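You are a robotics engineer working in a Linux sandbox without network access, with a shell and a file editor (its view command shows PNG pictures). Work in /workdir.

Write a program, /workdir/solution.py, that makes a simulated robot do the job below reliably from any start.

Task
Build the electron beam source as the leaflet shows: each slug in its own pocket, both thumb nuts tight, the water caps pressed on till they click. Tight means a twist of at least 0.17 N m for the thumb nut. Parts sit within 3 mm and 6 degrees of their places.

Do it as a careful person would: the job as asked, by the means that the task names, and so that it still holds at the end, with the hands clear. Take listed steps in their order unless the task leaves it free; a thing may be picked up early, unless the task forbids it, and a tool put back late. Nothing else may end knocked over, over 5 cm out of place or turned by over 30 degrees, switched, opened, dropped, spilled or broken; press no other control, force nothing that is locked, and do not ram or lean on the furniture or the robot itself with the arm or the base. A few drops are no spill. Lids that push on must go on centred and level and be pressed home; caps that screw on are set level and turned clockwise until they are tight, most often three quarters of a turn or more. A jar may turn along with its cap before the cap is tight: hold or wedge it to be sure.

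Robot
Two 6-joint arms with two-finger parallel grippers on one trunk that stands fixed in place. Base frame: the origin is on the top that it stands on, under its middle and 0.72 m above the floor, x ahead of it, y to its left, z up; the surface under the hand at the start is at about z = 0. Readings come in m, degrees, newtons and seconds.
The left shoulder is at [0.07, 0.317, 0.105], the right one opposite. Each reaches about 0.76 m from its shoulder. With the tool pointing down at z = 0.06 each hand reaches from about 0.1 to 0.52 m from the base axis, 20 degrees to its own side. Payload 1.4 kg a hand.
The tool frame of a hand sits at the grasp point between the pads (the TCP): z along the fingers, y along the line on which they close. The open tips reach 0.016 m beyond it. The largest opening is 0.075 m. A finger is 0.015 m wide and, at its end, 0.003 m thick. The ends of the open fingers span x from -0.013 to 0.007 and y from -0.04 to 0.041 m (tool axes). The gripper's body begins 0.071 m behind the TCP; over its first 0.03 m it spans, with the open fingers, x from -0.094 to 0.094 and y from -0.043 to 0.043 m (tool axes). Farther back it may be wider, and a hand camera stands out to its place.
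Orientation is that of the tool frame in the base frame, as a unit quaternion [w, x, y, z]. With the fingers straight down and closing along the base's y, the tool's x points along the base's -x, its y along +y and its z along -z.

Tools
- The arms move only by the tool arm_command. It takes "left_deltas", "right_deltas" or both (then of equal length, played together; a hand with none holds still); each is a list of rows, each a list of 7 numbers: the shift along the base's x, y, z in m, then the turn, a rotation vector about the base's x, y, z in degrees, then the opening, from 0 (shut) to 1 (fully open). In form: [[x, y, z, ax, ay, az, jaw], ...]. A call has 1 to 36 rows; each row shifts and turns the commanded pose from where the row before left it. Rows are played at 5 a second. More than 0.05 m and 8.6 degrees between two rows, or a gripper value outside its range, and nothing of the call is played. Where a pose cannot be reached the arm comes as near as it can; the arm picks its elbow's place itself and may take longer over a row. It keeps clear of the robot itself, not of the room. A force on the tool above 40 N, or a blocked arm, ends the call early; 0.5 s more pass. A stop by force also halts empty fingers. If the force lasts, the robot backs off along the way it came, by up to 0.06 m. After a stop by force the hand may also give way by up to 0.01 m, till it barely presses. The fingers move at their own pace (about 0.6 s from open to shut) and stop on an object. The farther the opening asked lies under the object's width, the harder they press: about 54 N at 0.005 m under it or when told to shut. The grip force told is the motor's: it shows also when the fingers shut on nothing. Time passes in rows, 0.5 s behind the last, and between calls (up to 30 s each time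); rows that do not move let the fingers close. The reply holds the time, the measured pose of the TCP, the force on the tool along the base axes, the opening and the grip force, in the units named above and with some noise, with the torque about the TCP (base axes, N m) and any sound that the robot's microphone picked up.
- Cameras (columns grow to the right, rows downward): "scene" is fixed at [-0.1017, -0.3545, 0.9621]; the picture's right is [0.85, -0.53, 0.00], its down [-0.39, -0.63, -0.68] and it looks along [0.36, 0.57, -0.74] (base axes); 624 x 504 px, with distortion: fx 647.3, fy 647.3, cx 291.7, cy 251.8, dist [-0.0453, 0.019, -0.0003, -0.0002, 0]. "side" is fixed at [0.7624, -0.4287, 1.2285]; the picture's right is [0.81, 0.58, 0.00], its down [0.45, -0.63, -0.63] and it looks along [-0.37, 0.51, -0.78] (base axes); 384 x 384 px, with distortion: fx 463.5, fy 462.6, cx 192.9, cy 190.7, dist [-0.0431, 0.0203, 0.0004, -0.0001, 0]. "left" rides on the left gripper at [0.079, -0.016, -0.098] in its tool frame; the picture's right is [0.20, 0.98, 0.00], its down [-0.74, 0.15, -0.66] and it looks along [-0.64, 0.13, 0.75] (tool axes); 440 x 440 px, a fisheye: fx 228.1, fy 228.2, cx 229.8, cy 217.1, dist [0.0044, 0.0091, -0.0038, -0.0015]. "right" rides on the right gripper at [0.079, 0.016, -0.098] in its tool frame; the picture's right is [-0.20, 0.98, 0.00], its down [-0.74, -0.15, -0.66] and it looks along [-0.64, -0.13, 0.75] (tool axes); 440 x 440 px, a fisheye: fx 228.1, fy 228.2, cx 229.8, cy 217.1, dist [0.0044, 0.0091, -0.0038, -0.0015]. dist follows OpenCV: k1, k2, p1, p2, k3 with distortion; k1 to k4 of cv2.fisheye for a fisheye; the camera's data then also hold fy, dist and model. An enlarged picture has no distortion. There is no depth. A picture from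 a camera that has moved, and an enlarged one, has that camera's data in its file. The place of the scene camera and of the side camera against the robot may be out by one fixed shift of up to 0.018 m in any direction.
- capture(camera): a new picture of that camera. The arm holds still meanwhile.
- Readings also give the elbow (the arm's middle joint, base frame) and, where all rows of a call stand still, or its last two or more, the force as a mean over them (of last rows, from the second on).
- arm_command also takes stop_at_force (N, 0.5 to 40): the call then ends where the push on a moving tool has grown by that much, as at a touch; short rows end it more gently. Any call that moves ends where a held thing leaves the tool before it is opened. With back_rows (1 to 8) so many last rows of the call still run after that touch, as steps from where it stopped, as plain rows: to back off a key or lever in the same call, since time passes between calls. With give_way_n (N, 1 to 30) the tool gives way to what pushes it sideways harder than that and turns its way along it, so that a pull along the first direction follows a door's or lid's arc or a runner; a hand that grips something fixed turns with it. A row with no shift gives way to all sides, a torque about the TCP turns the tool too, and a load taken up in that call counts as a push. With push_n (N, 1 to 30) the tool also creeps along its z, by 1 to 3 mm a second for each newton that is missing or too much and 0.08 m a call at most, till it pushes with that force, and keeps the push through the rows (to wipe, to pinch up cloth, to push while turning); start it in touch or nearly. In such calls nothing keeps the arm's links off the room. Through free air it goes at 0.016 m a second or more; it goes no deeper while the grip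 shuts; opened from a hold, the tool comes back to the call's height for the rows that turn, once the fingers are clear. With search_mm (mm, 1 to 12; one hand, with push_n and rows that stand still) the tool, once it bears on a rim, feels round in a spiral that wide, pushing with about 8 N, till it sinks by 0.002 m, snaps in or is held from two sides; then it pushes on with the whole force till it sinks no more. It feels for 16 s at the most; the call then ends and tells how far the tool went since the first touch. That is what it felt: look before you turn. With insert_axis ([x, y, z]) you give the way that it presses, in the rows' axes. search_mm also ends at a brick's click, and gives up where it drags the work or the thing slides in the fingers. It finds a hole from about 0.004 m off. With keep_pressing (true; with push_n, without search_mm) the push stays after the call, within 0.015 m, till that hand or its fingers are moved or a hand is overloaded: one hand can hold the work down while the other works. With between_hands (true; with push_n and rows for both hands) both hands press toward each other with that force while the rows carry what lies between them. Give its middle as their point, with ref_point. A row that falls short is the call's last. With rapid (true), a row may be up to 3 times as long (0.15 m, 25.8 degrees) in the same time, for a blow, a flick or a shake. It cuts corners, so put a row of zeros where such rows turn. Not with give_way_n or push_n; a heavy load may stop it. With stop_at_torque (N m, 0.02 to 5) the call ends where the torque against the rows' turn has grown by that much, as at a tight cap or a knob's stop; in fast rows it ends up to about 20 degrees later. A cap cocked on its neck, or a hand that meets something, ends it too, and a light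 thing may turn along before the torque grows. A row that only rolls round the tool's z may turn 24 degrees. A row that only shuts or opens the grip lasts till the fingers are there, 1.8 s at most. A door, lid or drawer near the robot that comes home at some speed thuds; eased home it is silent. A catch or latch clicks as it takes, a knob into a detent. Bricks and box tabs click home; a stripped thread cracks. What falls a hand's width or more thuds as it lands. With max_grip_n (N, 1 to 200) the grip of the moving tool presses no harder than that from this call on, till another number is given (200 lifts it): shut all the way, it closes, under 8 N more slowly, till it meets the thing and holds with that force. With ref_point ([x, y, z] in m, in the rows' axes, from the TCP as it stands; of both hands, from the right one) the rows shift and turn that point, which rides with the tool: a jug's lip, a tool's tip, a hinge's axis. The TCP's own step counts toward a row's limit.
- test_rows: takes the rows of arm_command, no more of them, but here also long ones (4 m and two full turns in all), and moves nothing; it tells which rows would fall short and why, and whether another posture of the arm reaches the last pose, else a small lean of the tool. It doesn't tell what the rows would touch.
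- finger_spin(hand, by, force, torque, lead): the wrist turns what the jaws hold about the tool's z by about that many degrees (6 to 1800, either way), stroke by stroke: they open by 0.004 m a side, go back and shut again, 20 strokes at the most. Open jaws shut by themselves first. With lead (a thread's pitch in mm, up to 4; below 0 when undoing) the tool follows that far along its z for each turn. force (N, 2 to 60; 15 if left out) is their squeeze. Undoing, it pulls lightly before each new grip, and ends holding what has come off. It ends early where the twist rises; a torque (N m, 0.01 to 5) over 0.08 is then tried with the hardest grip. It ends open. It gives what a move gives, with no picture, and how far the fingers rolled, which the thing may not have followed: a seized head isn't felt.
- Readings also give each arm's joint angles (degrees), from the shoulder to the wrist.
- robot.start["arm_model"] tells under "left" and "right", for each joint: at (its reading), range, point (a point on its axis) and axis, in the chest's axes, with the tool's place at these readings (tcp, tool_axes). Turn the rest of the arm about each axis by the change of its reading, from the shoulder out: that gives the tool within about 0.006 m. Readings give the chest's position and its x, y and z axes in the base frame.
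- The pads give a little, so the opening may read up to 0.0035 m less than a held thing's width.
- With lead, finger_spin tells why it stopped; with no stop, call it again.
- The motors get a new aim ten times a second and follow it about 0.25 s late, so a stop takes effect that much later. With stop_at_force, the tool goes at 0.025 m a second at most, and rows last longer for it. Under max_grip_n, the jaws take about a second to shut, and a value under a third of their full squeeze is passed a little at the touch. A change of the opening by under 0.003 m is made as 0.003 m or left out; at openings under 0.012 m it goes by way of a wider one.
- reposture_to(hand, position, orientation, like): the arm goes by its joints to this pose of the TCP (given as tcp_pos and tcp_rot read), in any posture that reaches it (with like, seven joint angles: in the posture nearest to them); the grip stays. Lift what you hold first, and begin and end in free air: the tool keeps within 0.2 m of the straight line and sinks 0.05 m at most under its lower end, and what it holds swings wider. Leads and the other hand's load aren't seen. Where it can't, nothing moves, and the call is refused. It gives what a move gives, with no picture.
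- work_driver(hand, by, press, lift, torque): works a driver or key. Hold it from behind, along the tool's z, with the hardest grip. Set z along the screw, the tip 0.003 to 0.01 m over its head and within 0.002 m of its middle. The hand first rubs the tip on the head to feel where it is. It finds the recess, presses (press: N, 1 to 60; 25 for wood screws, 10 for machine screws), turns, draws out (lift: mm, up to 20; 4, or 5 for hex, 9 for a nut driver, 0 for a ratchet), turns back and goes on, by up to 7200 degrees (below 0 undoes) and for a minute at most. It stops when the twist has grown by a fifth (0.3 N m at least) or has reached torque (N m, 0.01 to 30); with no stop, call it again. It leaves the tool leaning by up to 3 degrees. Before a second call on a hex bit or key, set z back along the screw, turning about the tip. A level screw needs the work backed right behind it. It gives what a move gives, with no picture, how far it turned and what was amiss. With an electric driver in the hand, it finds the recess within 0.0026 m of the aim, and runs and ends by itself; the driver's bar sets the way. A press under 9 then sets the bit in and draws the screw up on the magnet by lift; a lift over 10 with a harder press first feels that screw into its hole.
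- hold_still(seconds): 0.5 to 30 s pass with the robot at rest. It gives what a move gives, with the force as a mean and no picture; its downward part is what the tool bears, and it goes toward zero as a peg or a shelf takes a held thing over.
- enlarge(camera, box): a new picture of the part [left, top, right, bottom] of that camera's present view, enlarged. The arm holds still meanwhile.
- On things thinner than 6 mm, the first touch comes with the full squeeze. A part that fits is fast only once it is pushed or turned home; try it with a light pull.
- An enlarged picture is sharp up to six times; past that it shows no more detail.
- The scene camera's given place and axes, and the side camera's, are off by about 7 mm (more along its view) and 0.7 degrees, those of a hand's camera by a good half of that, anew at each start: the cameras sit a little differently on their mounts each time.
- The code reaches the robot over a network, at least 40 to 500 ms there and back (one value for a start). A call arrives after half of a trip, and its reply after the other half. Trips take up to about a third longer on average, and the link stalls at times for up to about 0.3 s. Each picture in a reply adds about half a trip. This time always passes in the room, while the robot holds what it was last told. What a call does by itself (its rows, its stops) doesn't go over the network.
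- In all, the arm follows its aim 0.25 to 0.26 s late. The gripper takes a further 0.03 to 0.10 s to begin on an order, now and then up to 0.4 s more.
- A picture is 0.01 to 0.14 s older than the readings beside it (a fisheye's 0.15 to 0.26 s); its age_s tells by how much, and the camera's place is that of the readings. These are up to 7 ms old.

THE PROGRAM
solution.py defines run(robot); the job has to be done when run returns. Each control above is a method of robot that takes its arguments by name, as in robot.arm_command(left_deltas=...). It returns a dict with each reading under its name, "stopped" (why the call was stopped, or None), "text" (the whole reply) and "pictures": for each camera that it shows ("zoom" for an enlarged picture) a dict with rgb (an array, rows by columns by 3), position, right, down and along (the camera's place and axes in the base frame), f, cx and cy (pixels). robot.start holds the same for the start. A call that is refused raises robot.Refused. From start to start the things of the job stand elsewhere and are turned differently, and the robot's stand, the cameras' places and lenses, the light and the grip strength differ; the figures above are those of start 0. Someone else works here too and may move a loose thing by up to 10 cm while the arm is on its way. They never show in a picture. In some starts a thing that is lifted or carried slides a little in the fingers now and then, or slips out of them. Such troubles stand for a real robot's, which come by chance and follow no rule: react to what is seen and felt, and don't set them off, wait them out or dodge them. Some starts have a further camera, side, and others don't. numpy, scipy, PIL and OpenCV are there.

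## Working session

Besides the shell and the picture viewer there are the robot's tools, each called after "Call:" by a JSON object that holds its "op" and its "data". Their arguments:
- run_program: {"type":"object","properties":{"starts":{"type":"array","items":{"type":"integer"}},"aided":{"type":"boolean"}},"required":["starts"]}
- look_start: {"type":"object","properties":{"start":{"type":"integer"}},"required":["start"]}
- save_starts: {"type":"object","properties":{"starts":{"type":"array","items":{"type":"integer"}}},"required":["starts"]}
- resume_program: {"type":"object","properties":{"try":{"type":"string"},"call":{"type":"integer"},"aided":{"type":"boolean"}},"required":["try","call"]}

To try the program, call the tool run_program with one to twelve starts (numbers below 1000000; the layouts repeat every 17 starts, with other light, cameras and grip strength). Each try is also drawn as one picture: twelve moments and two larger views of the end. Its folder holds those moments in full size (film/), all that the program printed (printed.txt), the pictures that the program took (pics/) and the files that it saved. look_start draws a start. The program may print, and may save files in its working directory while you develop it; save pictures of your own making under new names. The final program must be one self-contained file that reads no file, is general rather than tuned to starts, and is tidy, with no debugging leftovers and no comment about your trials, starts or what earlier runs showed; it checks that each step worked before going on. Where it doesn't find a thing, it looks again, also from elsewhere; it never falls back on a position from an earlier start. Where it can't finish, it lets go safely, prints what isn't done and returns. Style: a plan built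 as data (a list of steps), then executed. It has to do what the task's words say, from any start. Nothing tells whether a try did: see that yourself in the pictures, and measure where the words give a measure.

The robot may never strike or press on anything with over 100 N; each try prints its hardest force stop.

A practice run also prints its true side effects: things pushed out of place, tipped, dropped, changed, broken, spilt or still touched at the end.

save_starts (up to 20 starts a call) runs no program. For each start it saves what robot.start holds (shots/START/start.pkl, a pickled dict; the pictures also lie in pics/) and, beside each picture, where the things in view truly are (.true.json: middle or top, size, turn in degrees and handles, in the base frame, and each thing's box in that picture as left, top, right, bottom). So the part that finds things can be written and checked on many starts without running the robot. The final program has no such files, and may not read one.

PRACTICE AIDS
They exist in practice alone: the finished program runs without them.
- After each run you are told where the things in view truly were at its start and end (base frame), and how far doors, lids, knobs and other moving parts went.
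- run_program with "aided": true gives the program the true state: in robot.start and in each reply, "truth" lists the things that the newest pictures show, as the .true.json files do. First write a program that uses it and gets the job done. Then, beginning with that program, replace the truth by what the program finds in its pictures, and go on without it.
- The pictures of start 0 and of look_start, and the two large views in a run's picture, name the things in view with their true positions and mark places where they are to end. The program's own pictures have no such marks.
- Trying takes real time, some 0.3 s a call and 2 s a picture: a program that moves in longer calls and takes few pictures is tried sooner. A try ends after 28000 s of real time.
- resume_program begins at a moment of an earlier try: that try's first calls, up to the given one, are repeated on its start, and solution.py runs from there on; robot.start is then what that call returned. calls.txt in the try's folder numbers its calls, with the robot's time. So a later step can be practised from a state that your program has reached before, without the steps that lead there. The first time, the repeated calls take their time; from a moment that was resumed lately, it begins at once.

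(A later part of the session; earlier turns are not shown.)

```bash
cd /workdir/src; wc -l *.py; cat a_geometry.py b_models.py
```

```text
  281 a_geometry.py
  185 b_models.py
  189 c_vision.py
  372 d_arm.py
  270 e_cell.py
   95 f_route.py
  119 g_skills.py
   28 h_plan.py
   33 i_run.py
 1572 total
"""Builds the electron beam source that the leaflet shows.

Lengths are in mm and angles in degrees. The world frame lies on the bench under the middle of the
source's base plate. Things are found by fitting their edges to pictures, and the plate serves as
the reference against which the cameras and the arms are calibrated while they work.
"""
from collections import Counter, namedtuple
from dataclasses import dataclass
from functools import lru_cache

import cv2
import numpy as np
from scipy.sparse.csgraph import dijkstra
from scipy.spatial import ConvexHull
from scipy.spatial.transform import Rotation


class Trouble(Exception):
    """Something did not go as intended."""


# ------------------------------------------------------------------------------------------ poses

def rot(axis, degrees):
    """Turns (4 x 4) about 'x', 'y' or 'z'; takes one angle or an array of them."""
    angle = np.radians(degrees)
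    i, j = {'x': (1, 2), 'y': (2, 0), 'z': (0, 1)}[axis]
    out = np.zeros(np.shape(angle) + (4, 4)) + np.eye(4)
    out[..., i, i] = out[..., j, j] = np.cos(angle)
    out[..., j, i], out[..., i, j] = np.sin(angle), -np.sin(angle)
    return out


def shift(x=0.0, y=0.0, z=0.0):
    out = np.zeros(np.shape(x + y + z) + (4, 4)) + np.eye(4)
    out[..., 0, 3], out[..., 1, 3], out[..., 2, 3] = x, y, z
    return out


def twist(v):
    """The pose with the shift v[:3] and the rotation vector v[3:]."""
    out = shift(*v[:3])
    out[:3, :3] = cv2.Rodrigues(np.radians(np.asarray(v[3:6], float)))[0]
    return out


def untwist(pose):
    return np.concatenate([pose[..., :3, 3], Rotation.from_matrix(pose[..., :3, :3]).as_rotvec(degrees=True)], -1)


def step_between(a, b):
    """Shift and turn, along the outer axes, that lead from pose a to pose b."""
    return np.r_[b[:3, 3] - a[:3, 3], untwist(b @ inv(a))[3:]]


def stepped(pose, step):
    out = twist(np.r_[0, 0, 0, step[3:]]) @ pose
    out[:3, 3] = pose[:3, 3] + step[:3]
    return out


def moved(pose, points):
    """Points (n x 3) under one pose or under an array of poses."""
    return np.asarray(points) @ np.swapaxes(pose[..., :3, :3], -1, -2) + pose[..., None, :3, 3]


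def frame(right, down, along, position):
    out = shift(*position)
    out[:3, :3] = Rotation.from_matrix(np.transpose([right, down, along])).as_matrix()
    return out


def tilt(pose):
    return np.degrees(np.arccos(np.clip(pose[2, 2], -1, 1)))


def heading(vector):
    return np.degrees(np.arctan2(vector[1], vector[0]))


def spread(*sigmas):
    return np.diag(np.square(np.array(sigmas, float)))


def spread_at(pose, level, height, lean, turn):
    """The covariance of a pose's twist, from spreads along and about the world's axes."""
    axes = np.kron(np.eye(2), pose[:3, :3])
    return axes.T @ spread(level, level, height, lean, lean, turn) @ axes


def grid(*axes):
    return np.stack(np.meshgrid(*axes, indexing='ij'), -1).reshape(-1, len(axes)).astype(float)


def unit(v):
    return v / (norm(v, axis=-1, keepdims=True) + 1e-12)


inv, norm = np.linalg.inv, np.linalg.norm


# ----------------------------------------------------------------------------------------- shapes

def line(a, b, pitch):
    """Rows of point, direction and a nudge out of the material, along a straight edge."""
    a, b = np.array(a, float), np.array(b, float)
    count = max(2, int(norm(b - a) / pitch))
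    points = a + (np.arange(count)[:, None] + 0.5) / count * (b - a)
    return np.c_[points, np.tile(unit(b - a), (count, 1)), np.zeros((count, 3))]


class Lines:
    """Edges with no body behind them."""

    def __init__(self, *paths, pitch=2.0):
        self.fixed = np.vstack([line(a, b, pitch) for path in paths for a, b in zip(path, path[1:])])

    def edges(self, eye):
        return self.fixed


class Hull:
    """A convex body."""

    def __init__(self, corners, pitch=2.0):
        self.corners = np.array(corners, float)
        hull = ConvexHull(self.corners)
        self.planes = np.unique(hull.equations.round(5), axis=0)
        rows = [np.zeros((0, 9))]
        for i, others in enumerate(hull.neighbors):
            for k, j in enumerate(others):
                if pitch and j > i and hull.equations[i, :3] @ hull.equations[j, :3] < 0.97:
                    rows.append(line(*self.corners[np.delete(hull.simplices[i], k)], pitch))
        self.fixed = np.vstack(rows)

    def edges(self, eye):
        return self.fixed

    def hides(self, points, eye):
        near = points @ self.planes[:, :3].T + self.planes[:, 3] + 0.15
        rate = (eye - points) @ self.planes[:, :3].T + 1e-9
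        crossing = -near / rate
        return np.where(rate < 0, crossing, 0).max(1).clip(0) < np.where(rate > 0, crossing, 1).min(1).clip(None, 1)

    def distance(self, points):
        return (points @ self.planes[:, :3].T + self.planes[:, 3]).max(1)


def block(xs, ys, zs, pitch=2.0):
    return Hull(grid(xs, ys, zs), pitch)


class Lathe:
    """A round, upright body. Its outline (r, z) runs outward and down, with the air on its left."""

    def __init__(self, outline, x=0.0, y=0.0, pitch=1.5):
        self.outline, self.at, self.pitch = np.array(outline, float), np.array([x, y, 0.0]), pitch
        self.normals = unit(np.diff(self.outline, axis=0))[:, ::-1] * [-1, 1]
        self.radius, self.bottom, self.top = self.outline[:, 0].max(), *np.sort(self.outline[:, 1])[[0, -1]]
        self.corners = self.at + grid([-self.radius, self.radius], [-self.radius, self.radius], [self.bottom, self.top])
        rows = [np.zeros((0, 9))]
        for k, (r, z) in enumerate(self.outline):
            if r > 0 and pitch:
                count = max(12, int(2 * np.pi * r / pitch))
                angle = (np.arange(count) + 0.5) * 2 * np.pi / count
                c, s, one = np.cos(angle), np.sin(angle), np.ones(count)
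                out, up = 0.15 * unit(self.normals[max(k - 1, 0):k + 1].sum(0))
                rows.append(np.c_[x + r * c, y + r * s, z * one, -s, c, 0 * one, out * c, out * s, up * one])
        self.fixed = np.vstack(rows)

    def edges(self, eye):
        """The circles, and the sides where they turn away from the eye."""
        rows, eye = [self.fixed], eye - self.at
        for (r0, z0), (r1, z1), (out, up) in zip(self.outline, self.outline[1:], self.normals):
            cosine = (r0 - up * (eye[2] - z0) / out) / (norm(eye[:2]) + 1e-9) if out > 0.9 else 2
            if self.pitch and abs(cosine) < 1 and z0 - z1 > 3:
                for angle in np.arctan2(eye[1], eye[0]) + np.array([-1, 1]) * np.arccos(cosine):
                    way = np.array([np.cos(angle), np.sin(angle), 0])
                    side = line(self.at + r0 * way + [0, 0, z0], self.at + r1 * way + [0, 0, z1], self.pitch)
                    side[:, 6:] = 0.15 * way
                    rows.append(side)
        return np.vstack(rows)

    def hides(self, points, eye):
        p, d = points - self.at, eye - points + 1e-9
        pp, pd, dd = (p[:, :2] ** 2).sum(1), (p[:, :2] * d[:, :2]).sum(1), (d[:, :2] ** 2).sum(1)
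        hidden = np.zeros(len(p), bool)
        for (r0, z0), (r1, z1) in zip(self.outline, self.outline[1:]):
            if abs(z1 - z0) < 1e-6:
                t = (z0 - p[:, 2]) / d[:, 2]
                square = pp + 2 * t * pd + t * t * dd
                hidden |= (t > 0) & (t < 1) & ((square - r0 * r0) * (square - r1 * r1) <= 0)
                continue
            slope = (r1 - r0) / (z1 - z0)
            radius, rate = r0 + slope * (p[:, 2] - z0), slope * d[:, 2]
            a, b = dd - rate * rate + 1e-9, pd - radius * rate
            square = b * b - a * (pp - radius * radius)
            for root in (-1, 1):
                t = (root * np.sqrt(np.abs(square)) - b) / a
                z = p[:, 2] + t * d[:, 2]
                hidden |= (square > 0) & (t > 0) & (t < 1) & ((z - z0) * (z - z1) <= 0)
        return hidden

    def distance(self, points):
        out = (norm(points[:, :2] - self.at[:2], axis=1) - self.radius).clip(0)
        up = np.maximum(points[:, 2] - self.top, self.bottom - points[:, 2])
        return np.where(out > 0, np.hypot(out, up.clip(0)), up)


class Shape:
    """A rigid thing, made of bodies and bare edges."""

    def __init__(self, *pieces):
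        self.pieces = pieces
        self.bodies = [piece for piece in pieces if not isinstance(piece, Lines)]
        self.bounds = [(b.corners.mean(0), norm(b.corners - b.corners.mean(0), axis=1).max()) for b in self.bodies]
        self.corners = np.vstack([body.corners for body in self.bodies])
        self.low, self.high = self.corners.min(0), self.corners.max(0)
        self.middle = (self.low + self.high) / 2

    def edges(self, eye):
        """The edges that the thing does not itself hide from the eye."""
        rows = np.vstack([piece.edges(eye) for piece in self.pieces])
        return rows[~self.hides(rows[:, :3] + rows[:, 6:], eye)]

    def hides(self, points, eye):
        hidden, rays = np.zeros(len(points), bool), unit(points - eye)
        for body, (middle, radius) in zip(self.bodies, self.bounds):
            way = middle - eye
            near = np.flatnonzero(~hidden & (way @ way - (rays @ way) ** 2 < radius ** 2))
            if len(near):
                hidden[near] = body.hides(points[near], eye)
        return hidden

    def distance(self, points):
        return np.min([body.distance(points) for body in self.bodies], axis=0)


class Thing:
    """A shape at a pose."""

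    def __init__(self, shape, pose):
        self.shape, self.pose = shape, pose

    @property
    def middle(self):
        return moved(self.pose, [self.shape.middle])[0]

    @property
    def corners(self):
        return moved(self.pose, self.shape.corners)

    def hides(self, points, eye):
        back = inv(self.pose)
        return self.shape.hides(moved(back, points), moved(back, [eye])[0])

    def gaps(self, points, radii, cap):
        """How far balls are from the thing; anything over cap is given as cap."""
        local, out = moved(inv(self.pose), points), np.full(len(points), float(cap))
        near = np.maximum(self.shape.low - local, local - self.shape.high).max(1) - radii < cap
        if near.any():
            out[near] = np.minimum(self.shape.distance(local[near]) - radii[near], cap)
        return out


class Balls:
    """Balls that wrap an arm."""

    def __init__(self, middles, radii):
        self.middles, self.radii = middles, radii

    def hides(self, points, eye):
        ways = self.middles - eye
        along = np.clip(unit(points - eye) @ ways.T, 0, norm(points - eye, axis=1)[:, None])
        return ((ways ** 2).sum(1) - 2 * along * (unit(points - eye) @ ways.T) + along ** 2 < self.radii ** 2).any(1)

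    def gaps(self, points, radii, cap):
        squares = (points ** 2).sum(1)[:, None] - 2 * points @ self.middles.T + (self.middles ** 2).sum(1)
        return np.minimum((np.sqrt(squares.clip(0)) - self.radii).min(1) - radii, cap)


# ------------------------------------------------------------------------------- the kit's shapes

POCKETS = {(a, b): (15.0 + 25 * a, 25.0 * b) for a in (1, -1) for b in (1, -1)}
STUDS = {side: (-93.0, 26.0 * side) for side in (1, -1)}
NIPPLES = {side: (100.0, 35.0 * side) for side in (1, -1)}
SLOTS = {side: (15.0, 85.0 * side) for side in (1, -1)}


def loop(xs, ys, z):
    return [(xs[i], ys[j], z) for i, j in ((0, 0), (1, 0), (1, 1), (0, 1), (0, 0))]


def ring(x, y, z, radius, count=12):
    return [(x + radius * np.cos(a), y + radius * np.sin(a), z) for a in np.linspace(0, 2 * np.pi, count + 1)]


def plate_shape():
    pieces = [block([-118.8, 118.8], [-104.4, 104.4], [0, 11.9], None),
              Lines(loop([-118.8, 118.8], [-104.4, 104.4], 11.9), pitch=4),
              Lathe([(0, 42), (59.8, 42), (59.8, 12)], 15, 0, 3)]
    for (a, b), (x, y) in POCKETS.items():
        pieces += [Lathe([(0, 42.5), (14.55, 42.5), (16.9, 51.65), (21.5, 51.65), (22.4, 42.2)], x, y, 2.5),
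                   Lathe([(0, 14), (4.3, 14), (4.3, 12)], 107 * a, 92.1 * b, 3)]
    for x, y in STUDS.values():
        pieces.append(Lathe([(0, 55.9), (1.8, 55.9), (2.9, 54.9), (2.9, 12)], x, y, 2))
    for x, y in NIPPLES.values():
        pieces += [Lathe([(0, 56.9), (3.8, 56.9), (4.85, 55.7), (4.85, 39.8), (8.4, 39.8), (8.4, 36)], x, y, 2),
                   Lathe([(0, 36), (9, 36), (9, 12)], x, y, None)]
    for x, y in SLOTS.values():
        pieces += [block([x - 49.5, x + 49.5], [y - 8.45, y + 8.45], [12, 26.5], 4),
                   Lines(*[[(x - 45, y + side, 26.5), (x + 45, y + side, 26.5)] for side in (5.9, -5.9)], pitch=4)]
    return Shape(*pieces)


PLATE = plate_shape()
PLATE_MARKS = np.vstack([grid(np.linspace(-119, 119, 7), np.linspace(-104, 104, 6), [12]), grid([-40, 70], [-50, 50], [52])])
LINER = Shape(Lathe([(0, 4.1), (12, 4.1), (15.45, 17.2), (18.5, 17.2), (13.9, 0), (0, 0)]))
SLUG = Shape(Lathe([(0, 24), (10, 24), (11, 23), (11, 0.3), (0, 0.3)], pitch=1.2))
INSULATOR = Shape(Lathe([(3.4, 0), (3.4, 17), (4.4, 18), (8, 18), (8, 0), (3.4, 0)], pitch=1))
NUT = Shape(Lathe([(3.3, 2.5), (3.3, 13), (12.5, 13), (12.5, 2.5), (3.3, 2.5)], pitch=1.2),
            Lathe([(0, 2.5), (6, 2.5), (6, 0), (0, 0)], pitch=None))
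CAP = Shape(Lathe([(0, 22), (7.2, 22), (8.5, 20.7), (8.5, 0), (5.2, 0), (5.2, 18), (0, 18)], pitch=1))
CROSS = Shape(block([-50, 50], [-1.5, 1.5], [0, 26]), block([-1.5, 1.5], [-50, 50], [0, 26]),
              Lathe([(0, 52), (6, 52), (7, 51), (7, 0)]))
EMITTER = Shape(block([-40, 40], [-10.85, 10.85], [0, 13.9]),
                Lines(ring(26, 0, 14, 3.8), ring(-26, 0, 14, 3.8), loop([-11, 11], [-6, 6], 14.2)))
POLE = Shape(Hull([(x, y, z) for y in (-4, 4) for x, z in ((-45, 0), (-45, 66), (-21.5, 66), (45, 36), (45, 0))]))
RACK = Shape(block([-57, 57], [-36, 36], [-5, 0], None), block([-50, 50], [-8.4, 8.4], [-5, 10.5], None))
RACKED_POLE = Shape(POLE.pieces[0], RACK.pieces[1])


@dataclass(frozen=True, eq=False)
class Kind:
    """A sort of part. Its frame lies under its middle; the fingers take it across its y."""
    name: str
    shape: Shape
    width: float           # between the fingers
    tips: float            # how high over its foot the fingertips stay
    colours: tuple = ()    # bare metal has none of its own
    repeat: int = 0        # the turn about its z after which it looks the same; 0 if it is round
    spins: tuple = (0,)    # the turns about its z at which the fingers may take it
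    grip_x: float = 0.0    # where along it they take hold
    rolls: bool = False    # whether it can lie on its side


KINDS = {kind.name: kind for kind in (
    Kind('liner', LINER, 37, 11.0, ('black',)),
    Kind('slug', SLUG, 22, 14.5, ('green', 'yellow', 'orange', 'white'), rolls=True),
    Kind('cross', CROSS, 14, 34.0, repeat=90, spins=(0, 15, 30, 45, 60, 75)),
    Kind('pole piece', POLE, 8, 36.0, repeat=360, spins=(0, 180), grip_x=-6.0),
    Kind('insulator', INSULATOR, 16, 5.0, ('white',), rolls=True),
    Kind('emitter', EMITTER, 22, 3.0, repeat=180),
    Kind('nut', NUT, 25, 3.5, ('yellow',)),
    Kind('cap', CAP, 17, 8.0, ('red', 'blue'), rolls=True))}
HUES = {'red': 0, 'orange': 20, 'yellow': 50, 'green': 130, 'blue': 225}


def colour_among(colours, hue, saturation, brightness):
    """The name of the colour, if it is one of those given."""
    if 'black' in colours:
        return 'black' if brightness < 0.35 else None
    if saturation < 0.33:
        return 'white' if 'white' in colours and brightness > 0.3 else None
    miss, name = min([(abs((hue - HUES[name] + 180) % 360 - 180), name) for name in colours if name in HUES], default=(180, None))
    return name if miss < 35 and (name != 'blue' or saturation > 0.5) else None


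def lying(kind):
    return shift(z=kind.shape.high[0]) @ rot('y', 90) @ shift(z=-kind.shape.middle[2])


class Part(Thing):
    """One of the kit's parts, where it was last seen."""

    def __init__(self, kind, pose, colour):
        super().__init__(kind.shape, pose)
        self.kind, self.colour, self.seated, self.ends_known = kind, colour, False, tilt(pose) < 45
        self.name = f'{colour} {kind.name}' if len(kind.colours) > 1 else kind.name
        points = np.vstack([piece.fixed[:, :3] for piece in kind.shape.pieces])
        self.points = points[::1 + len(points) // 70]


# -------------------------------------------------------------------------------------- the bench

def on_leaflet(y, up, behind=0.0):
    return 0.5 * up + behind, y, 5 + 0.866 * up


def easel(half_width, pitch=None):
    """A board that leans back by 30 degrees, with its stand."""
    sides = (-half_width, half_width)
    return [Hull([on_leaflet(y, up, behind) for y in sides for up in (-5, 300) for behind in (0.5, 4)], pitch),
            Hull([(x, y, z) for y in sides for x, z in ((4, 0), (190, 0), (190, 5), (110, 185))], None)]


LEAFLET = Shape(*easel(210), Lines(
    [on_leaflet(y, up) for y, up, _ in loop([-210, 210], [0, 300], 0)],
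    *[[on_leaflet(200, up), on_leaflet(-200, up)] for up in (8, 94.5, 182, 269)],
    *[[on_leaflet(y, low), on_leaflet(y, high)] for y, low, high in
      ((200, 8, 269), (100, 8, 269), (0, 94.5, 269), (-100, 94.5, 269), (-200, 8, 269), (-50, 8, 94.5))], pitch=8))
LEAFLET_ZONE = Thing(Shape(*easel(600)), shift(180))
BENCH = (-395.0, 330.0), (-445.0, 440.0)
SURROUNDINGS = [Thing(Shape(body), shift()) for body in (
    block([-1200, 600], [505, 900], [-100, 1200], None),
    Lathe([(0, 1200), (30, 1200), (30, -100)], 122, 473, None),
    block([-80, 85], [-625, -444], [0, 22], None),
    block([-115, 45], [-1000, -675], [0, 145], None))] + [Thing(Shape(*easel(300)), shift(200, -770))]
UNKNOWN_PARTS = Thing(Shape(block(*BENCH, [0, 72], None)), shift())


# -------------------------------------------------------------------------------------- the robot

TRUNK = Shape(Lathe([(0, 60), (51, 60), (51, 0)], pitch=None), block([-36, 36], [-30, 30], [50, 105], None),
              Hull([(x - 0.358 * up, y, 100 + up) for x, y, up in grid([-22, 22], [-20, 20], [0, 600])], None))
PEDESTAL = Shape(block([-37, 37], [-101, 101], [0, 8], None), Lathe([(0, 150), (48, 150), (48, 0)], pitch=None))
DOWN = np.diag([-1.0, 1.0, -1.0, 1.0])
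LIMITS = np.array([[-145, -80, 30, -86.5, -80, -115], [145, 114, 168, 86.5, 80, 115]], float)
STROKE = 75.0
FINGERTIP = 17.0

# Outlines of the left hand's fingers as its camera sees them: x, outward from the pad, z.
FINGER_OUTLINES = {
    -1: [(-53.0, 1.9, -34.6), (-11.9, -0.6, 11.6), (1.7, -0.2, 18.7), (3.6, 2.2, 18.1), (4.1, 7.2, -11.0), (4.2, 25.4, -55.0)],
    1: [(-50.2, 2.7, -33.8), (-8.3, 0.7, 15.3), (2.0, 1.7, 18.4), (4.4, 3.4, 17.0), (4.3, 8.5, -10.7), (4.5, 24.5, -49.5)]}
# Sections through a finger: z, from x, to x, thickness.
FINGER_SECTIONS = [(FINGERTIP, -7, 5.5, 3), (12, -13, 6, 4), (6, -18, 6, 5), (-1, -24, 6, 6), (-10, -32, 6, 8),
                   (-20, -41, 6, 12), (-32, -53, 6, 17), (-45, -72, 6, 23), (-58, -92, 6, 27)]


@lru_cache(maxsize=None)
def hand_shape(side, width):
    """The gripper at an opening, for what it hides and with the edges of its fingers."""
    mirror = 1 if side == 'left' else -1
    pieces = [block([-92, 9], [-72, 72], [-92, -60], None), Lathe([(0, -60), (32, -60), (32, -200)], -44, 0, None)]
    for finger, outline in FINGER_OUTLINES.items():
        pieces.append(Lines([(x, mirror * finger * (width / 2 + y), z) for x, y, z in outline], pitch=1.2))
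        for sections in (FINGER_SECTIONS[:5], FINGER_SECTIONS[4:]):
            pieces.append(Hull([(x, finger * (width / 2 + y), z + 1) for z, *xs, thickness in sections
                                for x in xs for y in (-0.5, thickness + 1)], None))
    return Shape(*pieces)


@lru_cache(maxsize=None)
def hand_balls(side, width):
    """Rows of x, y, z and radius in the tool frame."""
    rows = []
    for z, back, front, thickness in FINGER_SECTIONS:
        radius = thickness / 2
        for x in np.linspace(back + radius, front - radius, 5):
            rows += [(x, finger * (width / 2 + radius), min(z, FINGERTIP - radius), radius) for finger in (-1, 1)]
    rows += [(x, y, -81, 20) for x in (-76, -44, -10) for y in (-32, 0, 32)]
    rows += [(x, y, -70, 16) for x in (-80, -44, -8) for y in (width / 2 + 20, -width / 2 - 20)]
    rows += [(-44, 0, -115, 38), (-44, 0, -150, 38), (-74, 0, -104, 22)]
    lens = np.array([86, -16 if side == 'left' else 16, -107])
    rows += [(*lens, 24)] + [(*(lens + share * ([-44, 0, -125] - lens)), 12) for share in (0.25, 0.4, 0.55, 0.7)]
    return np.array(rows, float)


# Balls round the links: index of the link's frame, x, y, z, radius.
LINK_BALLS = np.array([(0, 0, 0, z, 42) for z in (60, 110, 160)] + [
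    (0, 0, 0, 215, 52), (0, 0, 0, 264, 56), (1, -50, 0, 15, 56), (1, -58, 0, 65, 50), (1, -60, 0, 115, 38),
    (1, -60, 0, 160, 38), (1, -60, 0, 205, 40), (1, -60, 0, 245, 48),
    (2, 0, 0, -74, 45), (2, 45, 0, -74, 45), (2, 25, 0, -30, 42)], float)
```

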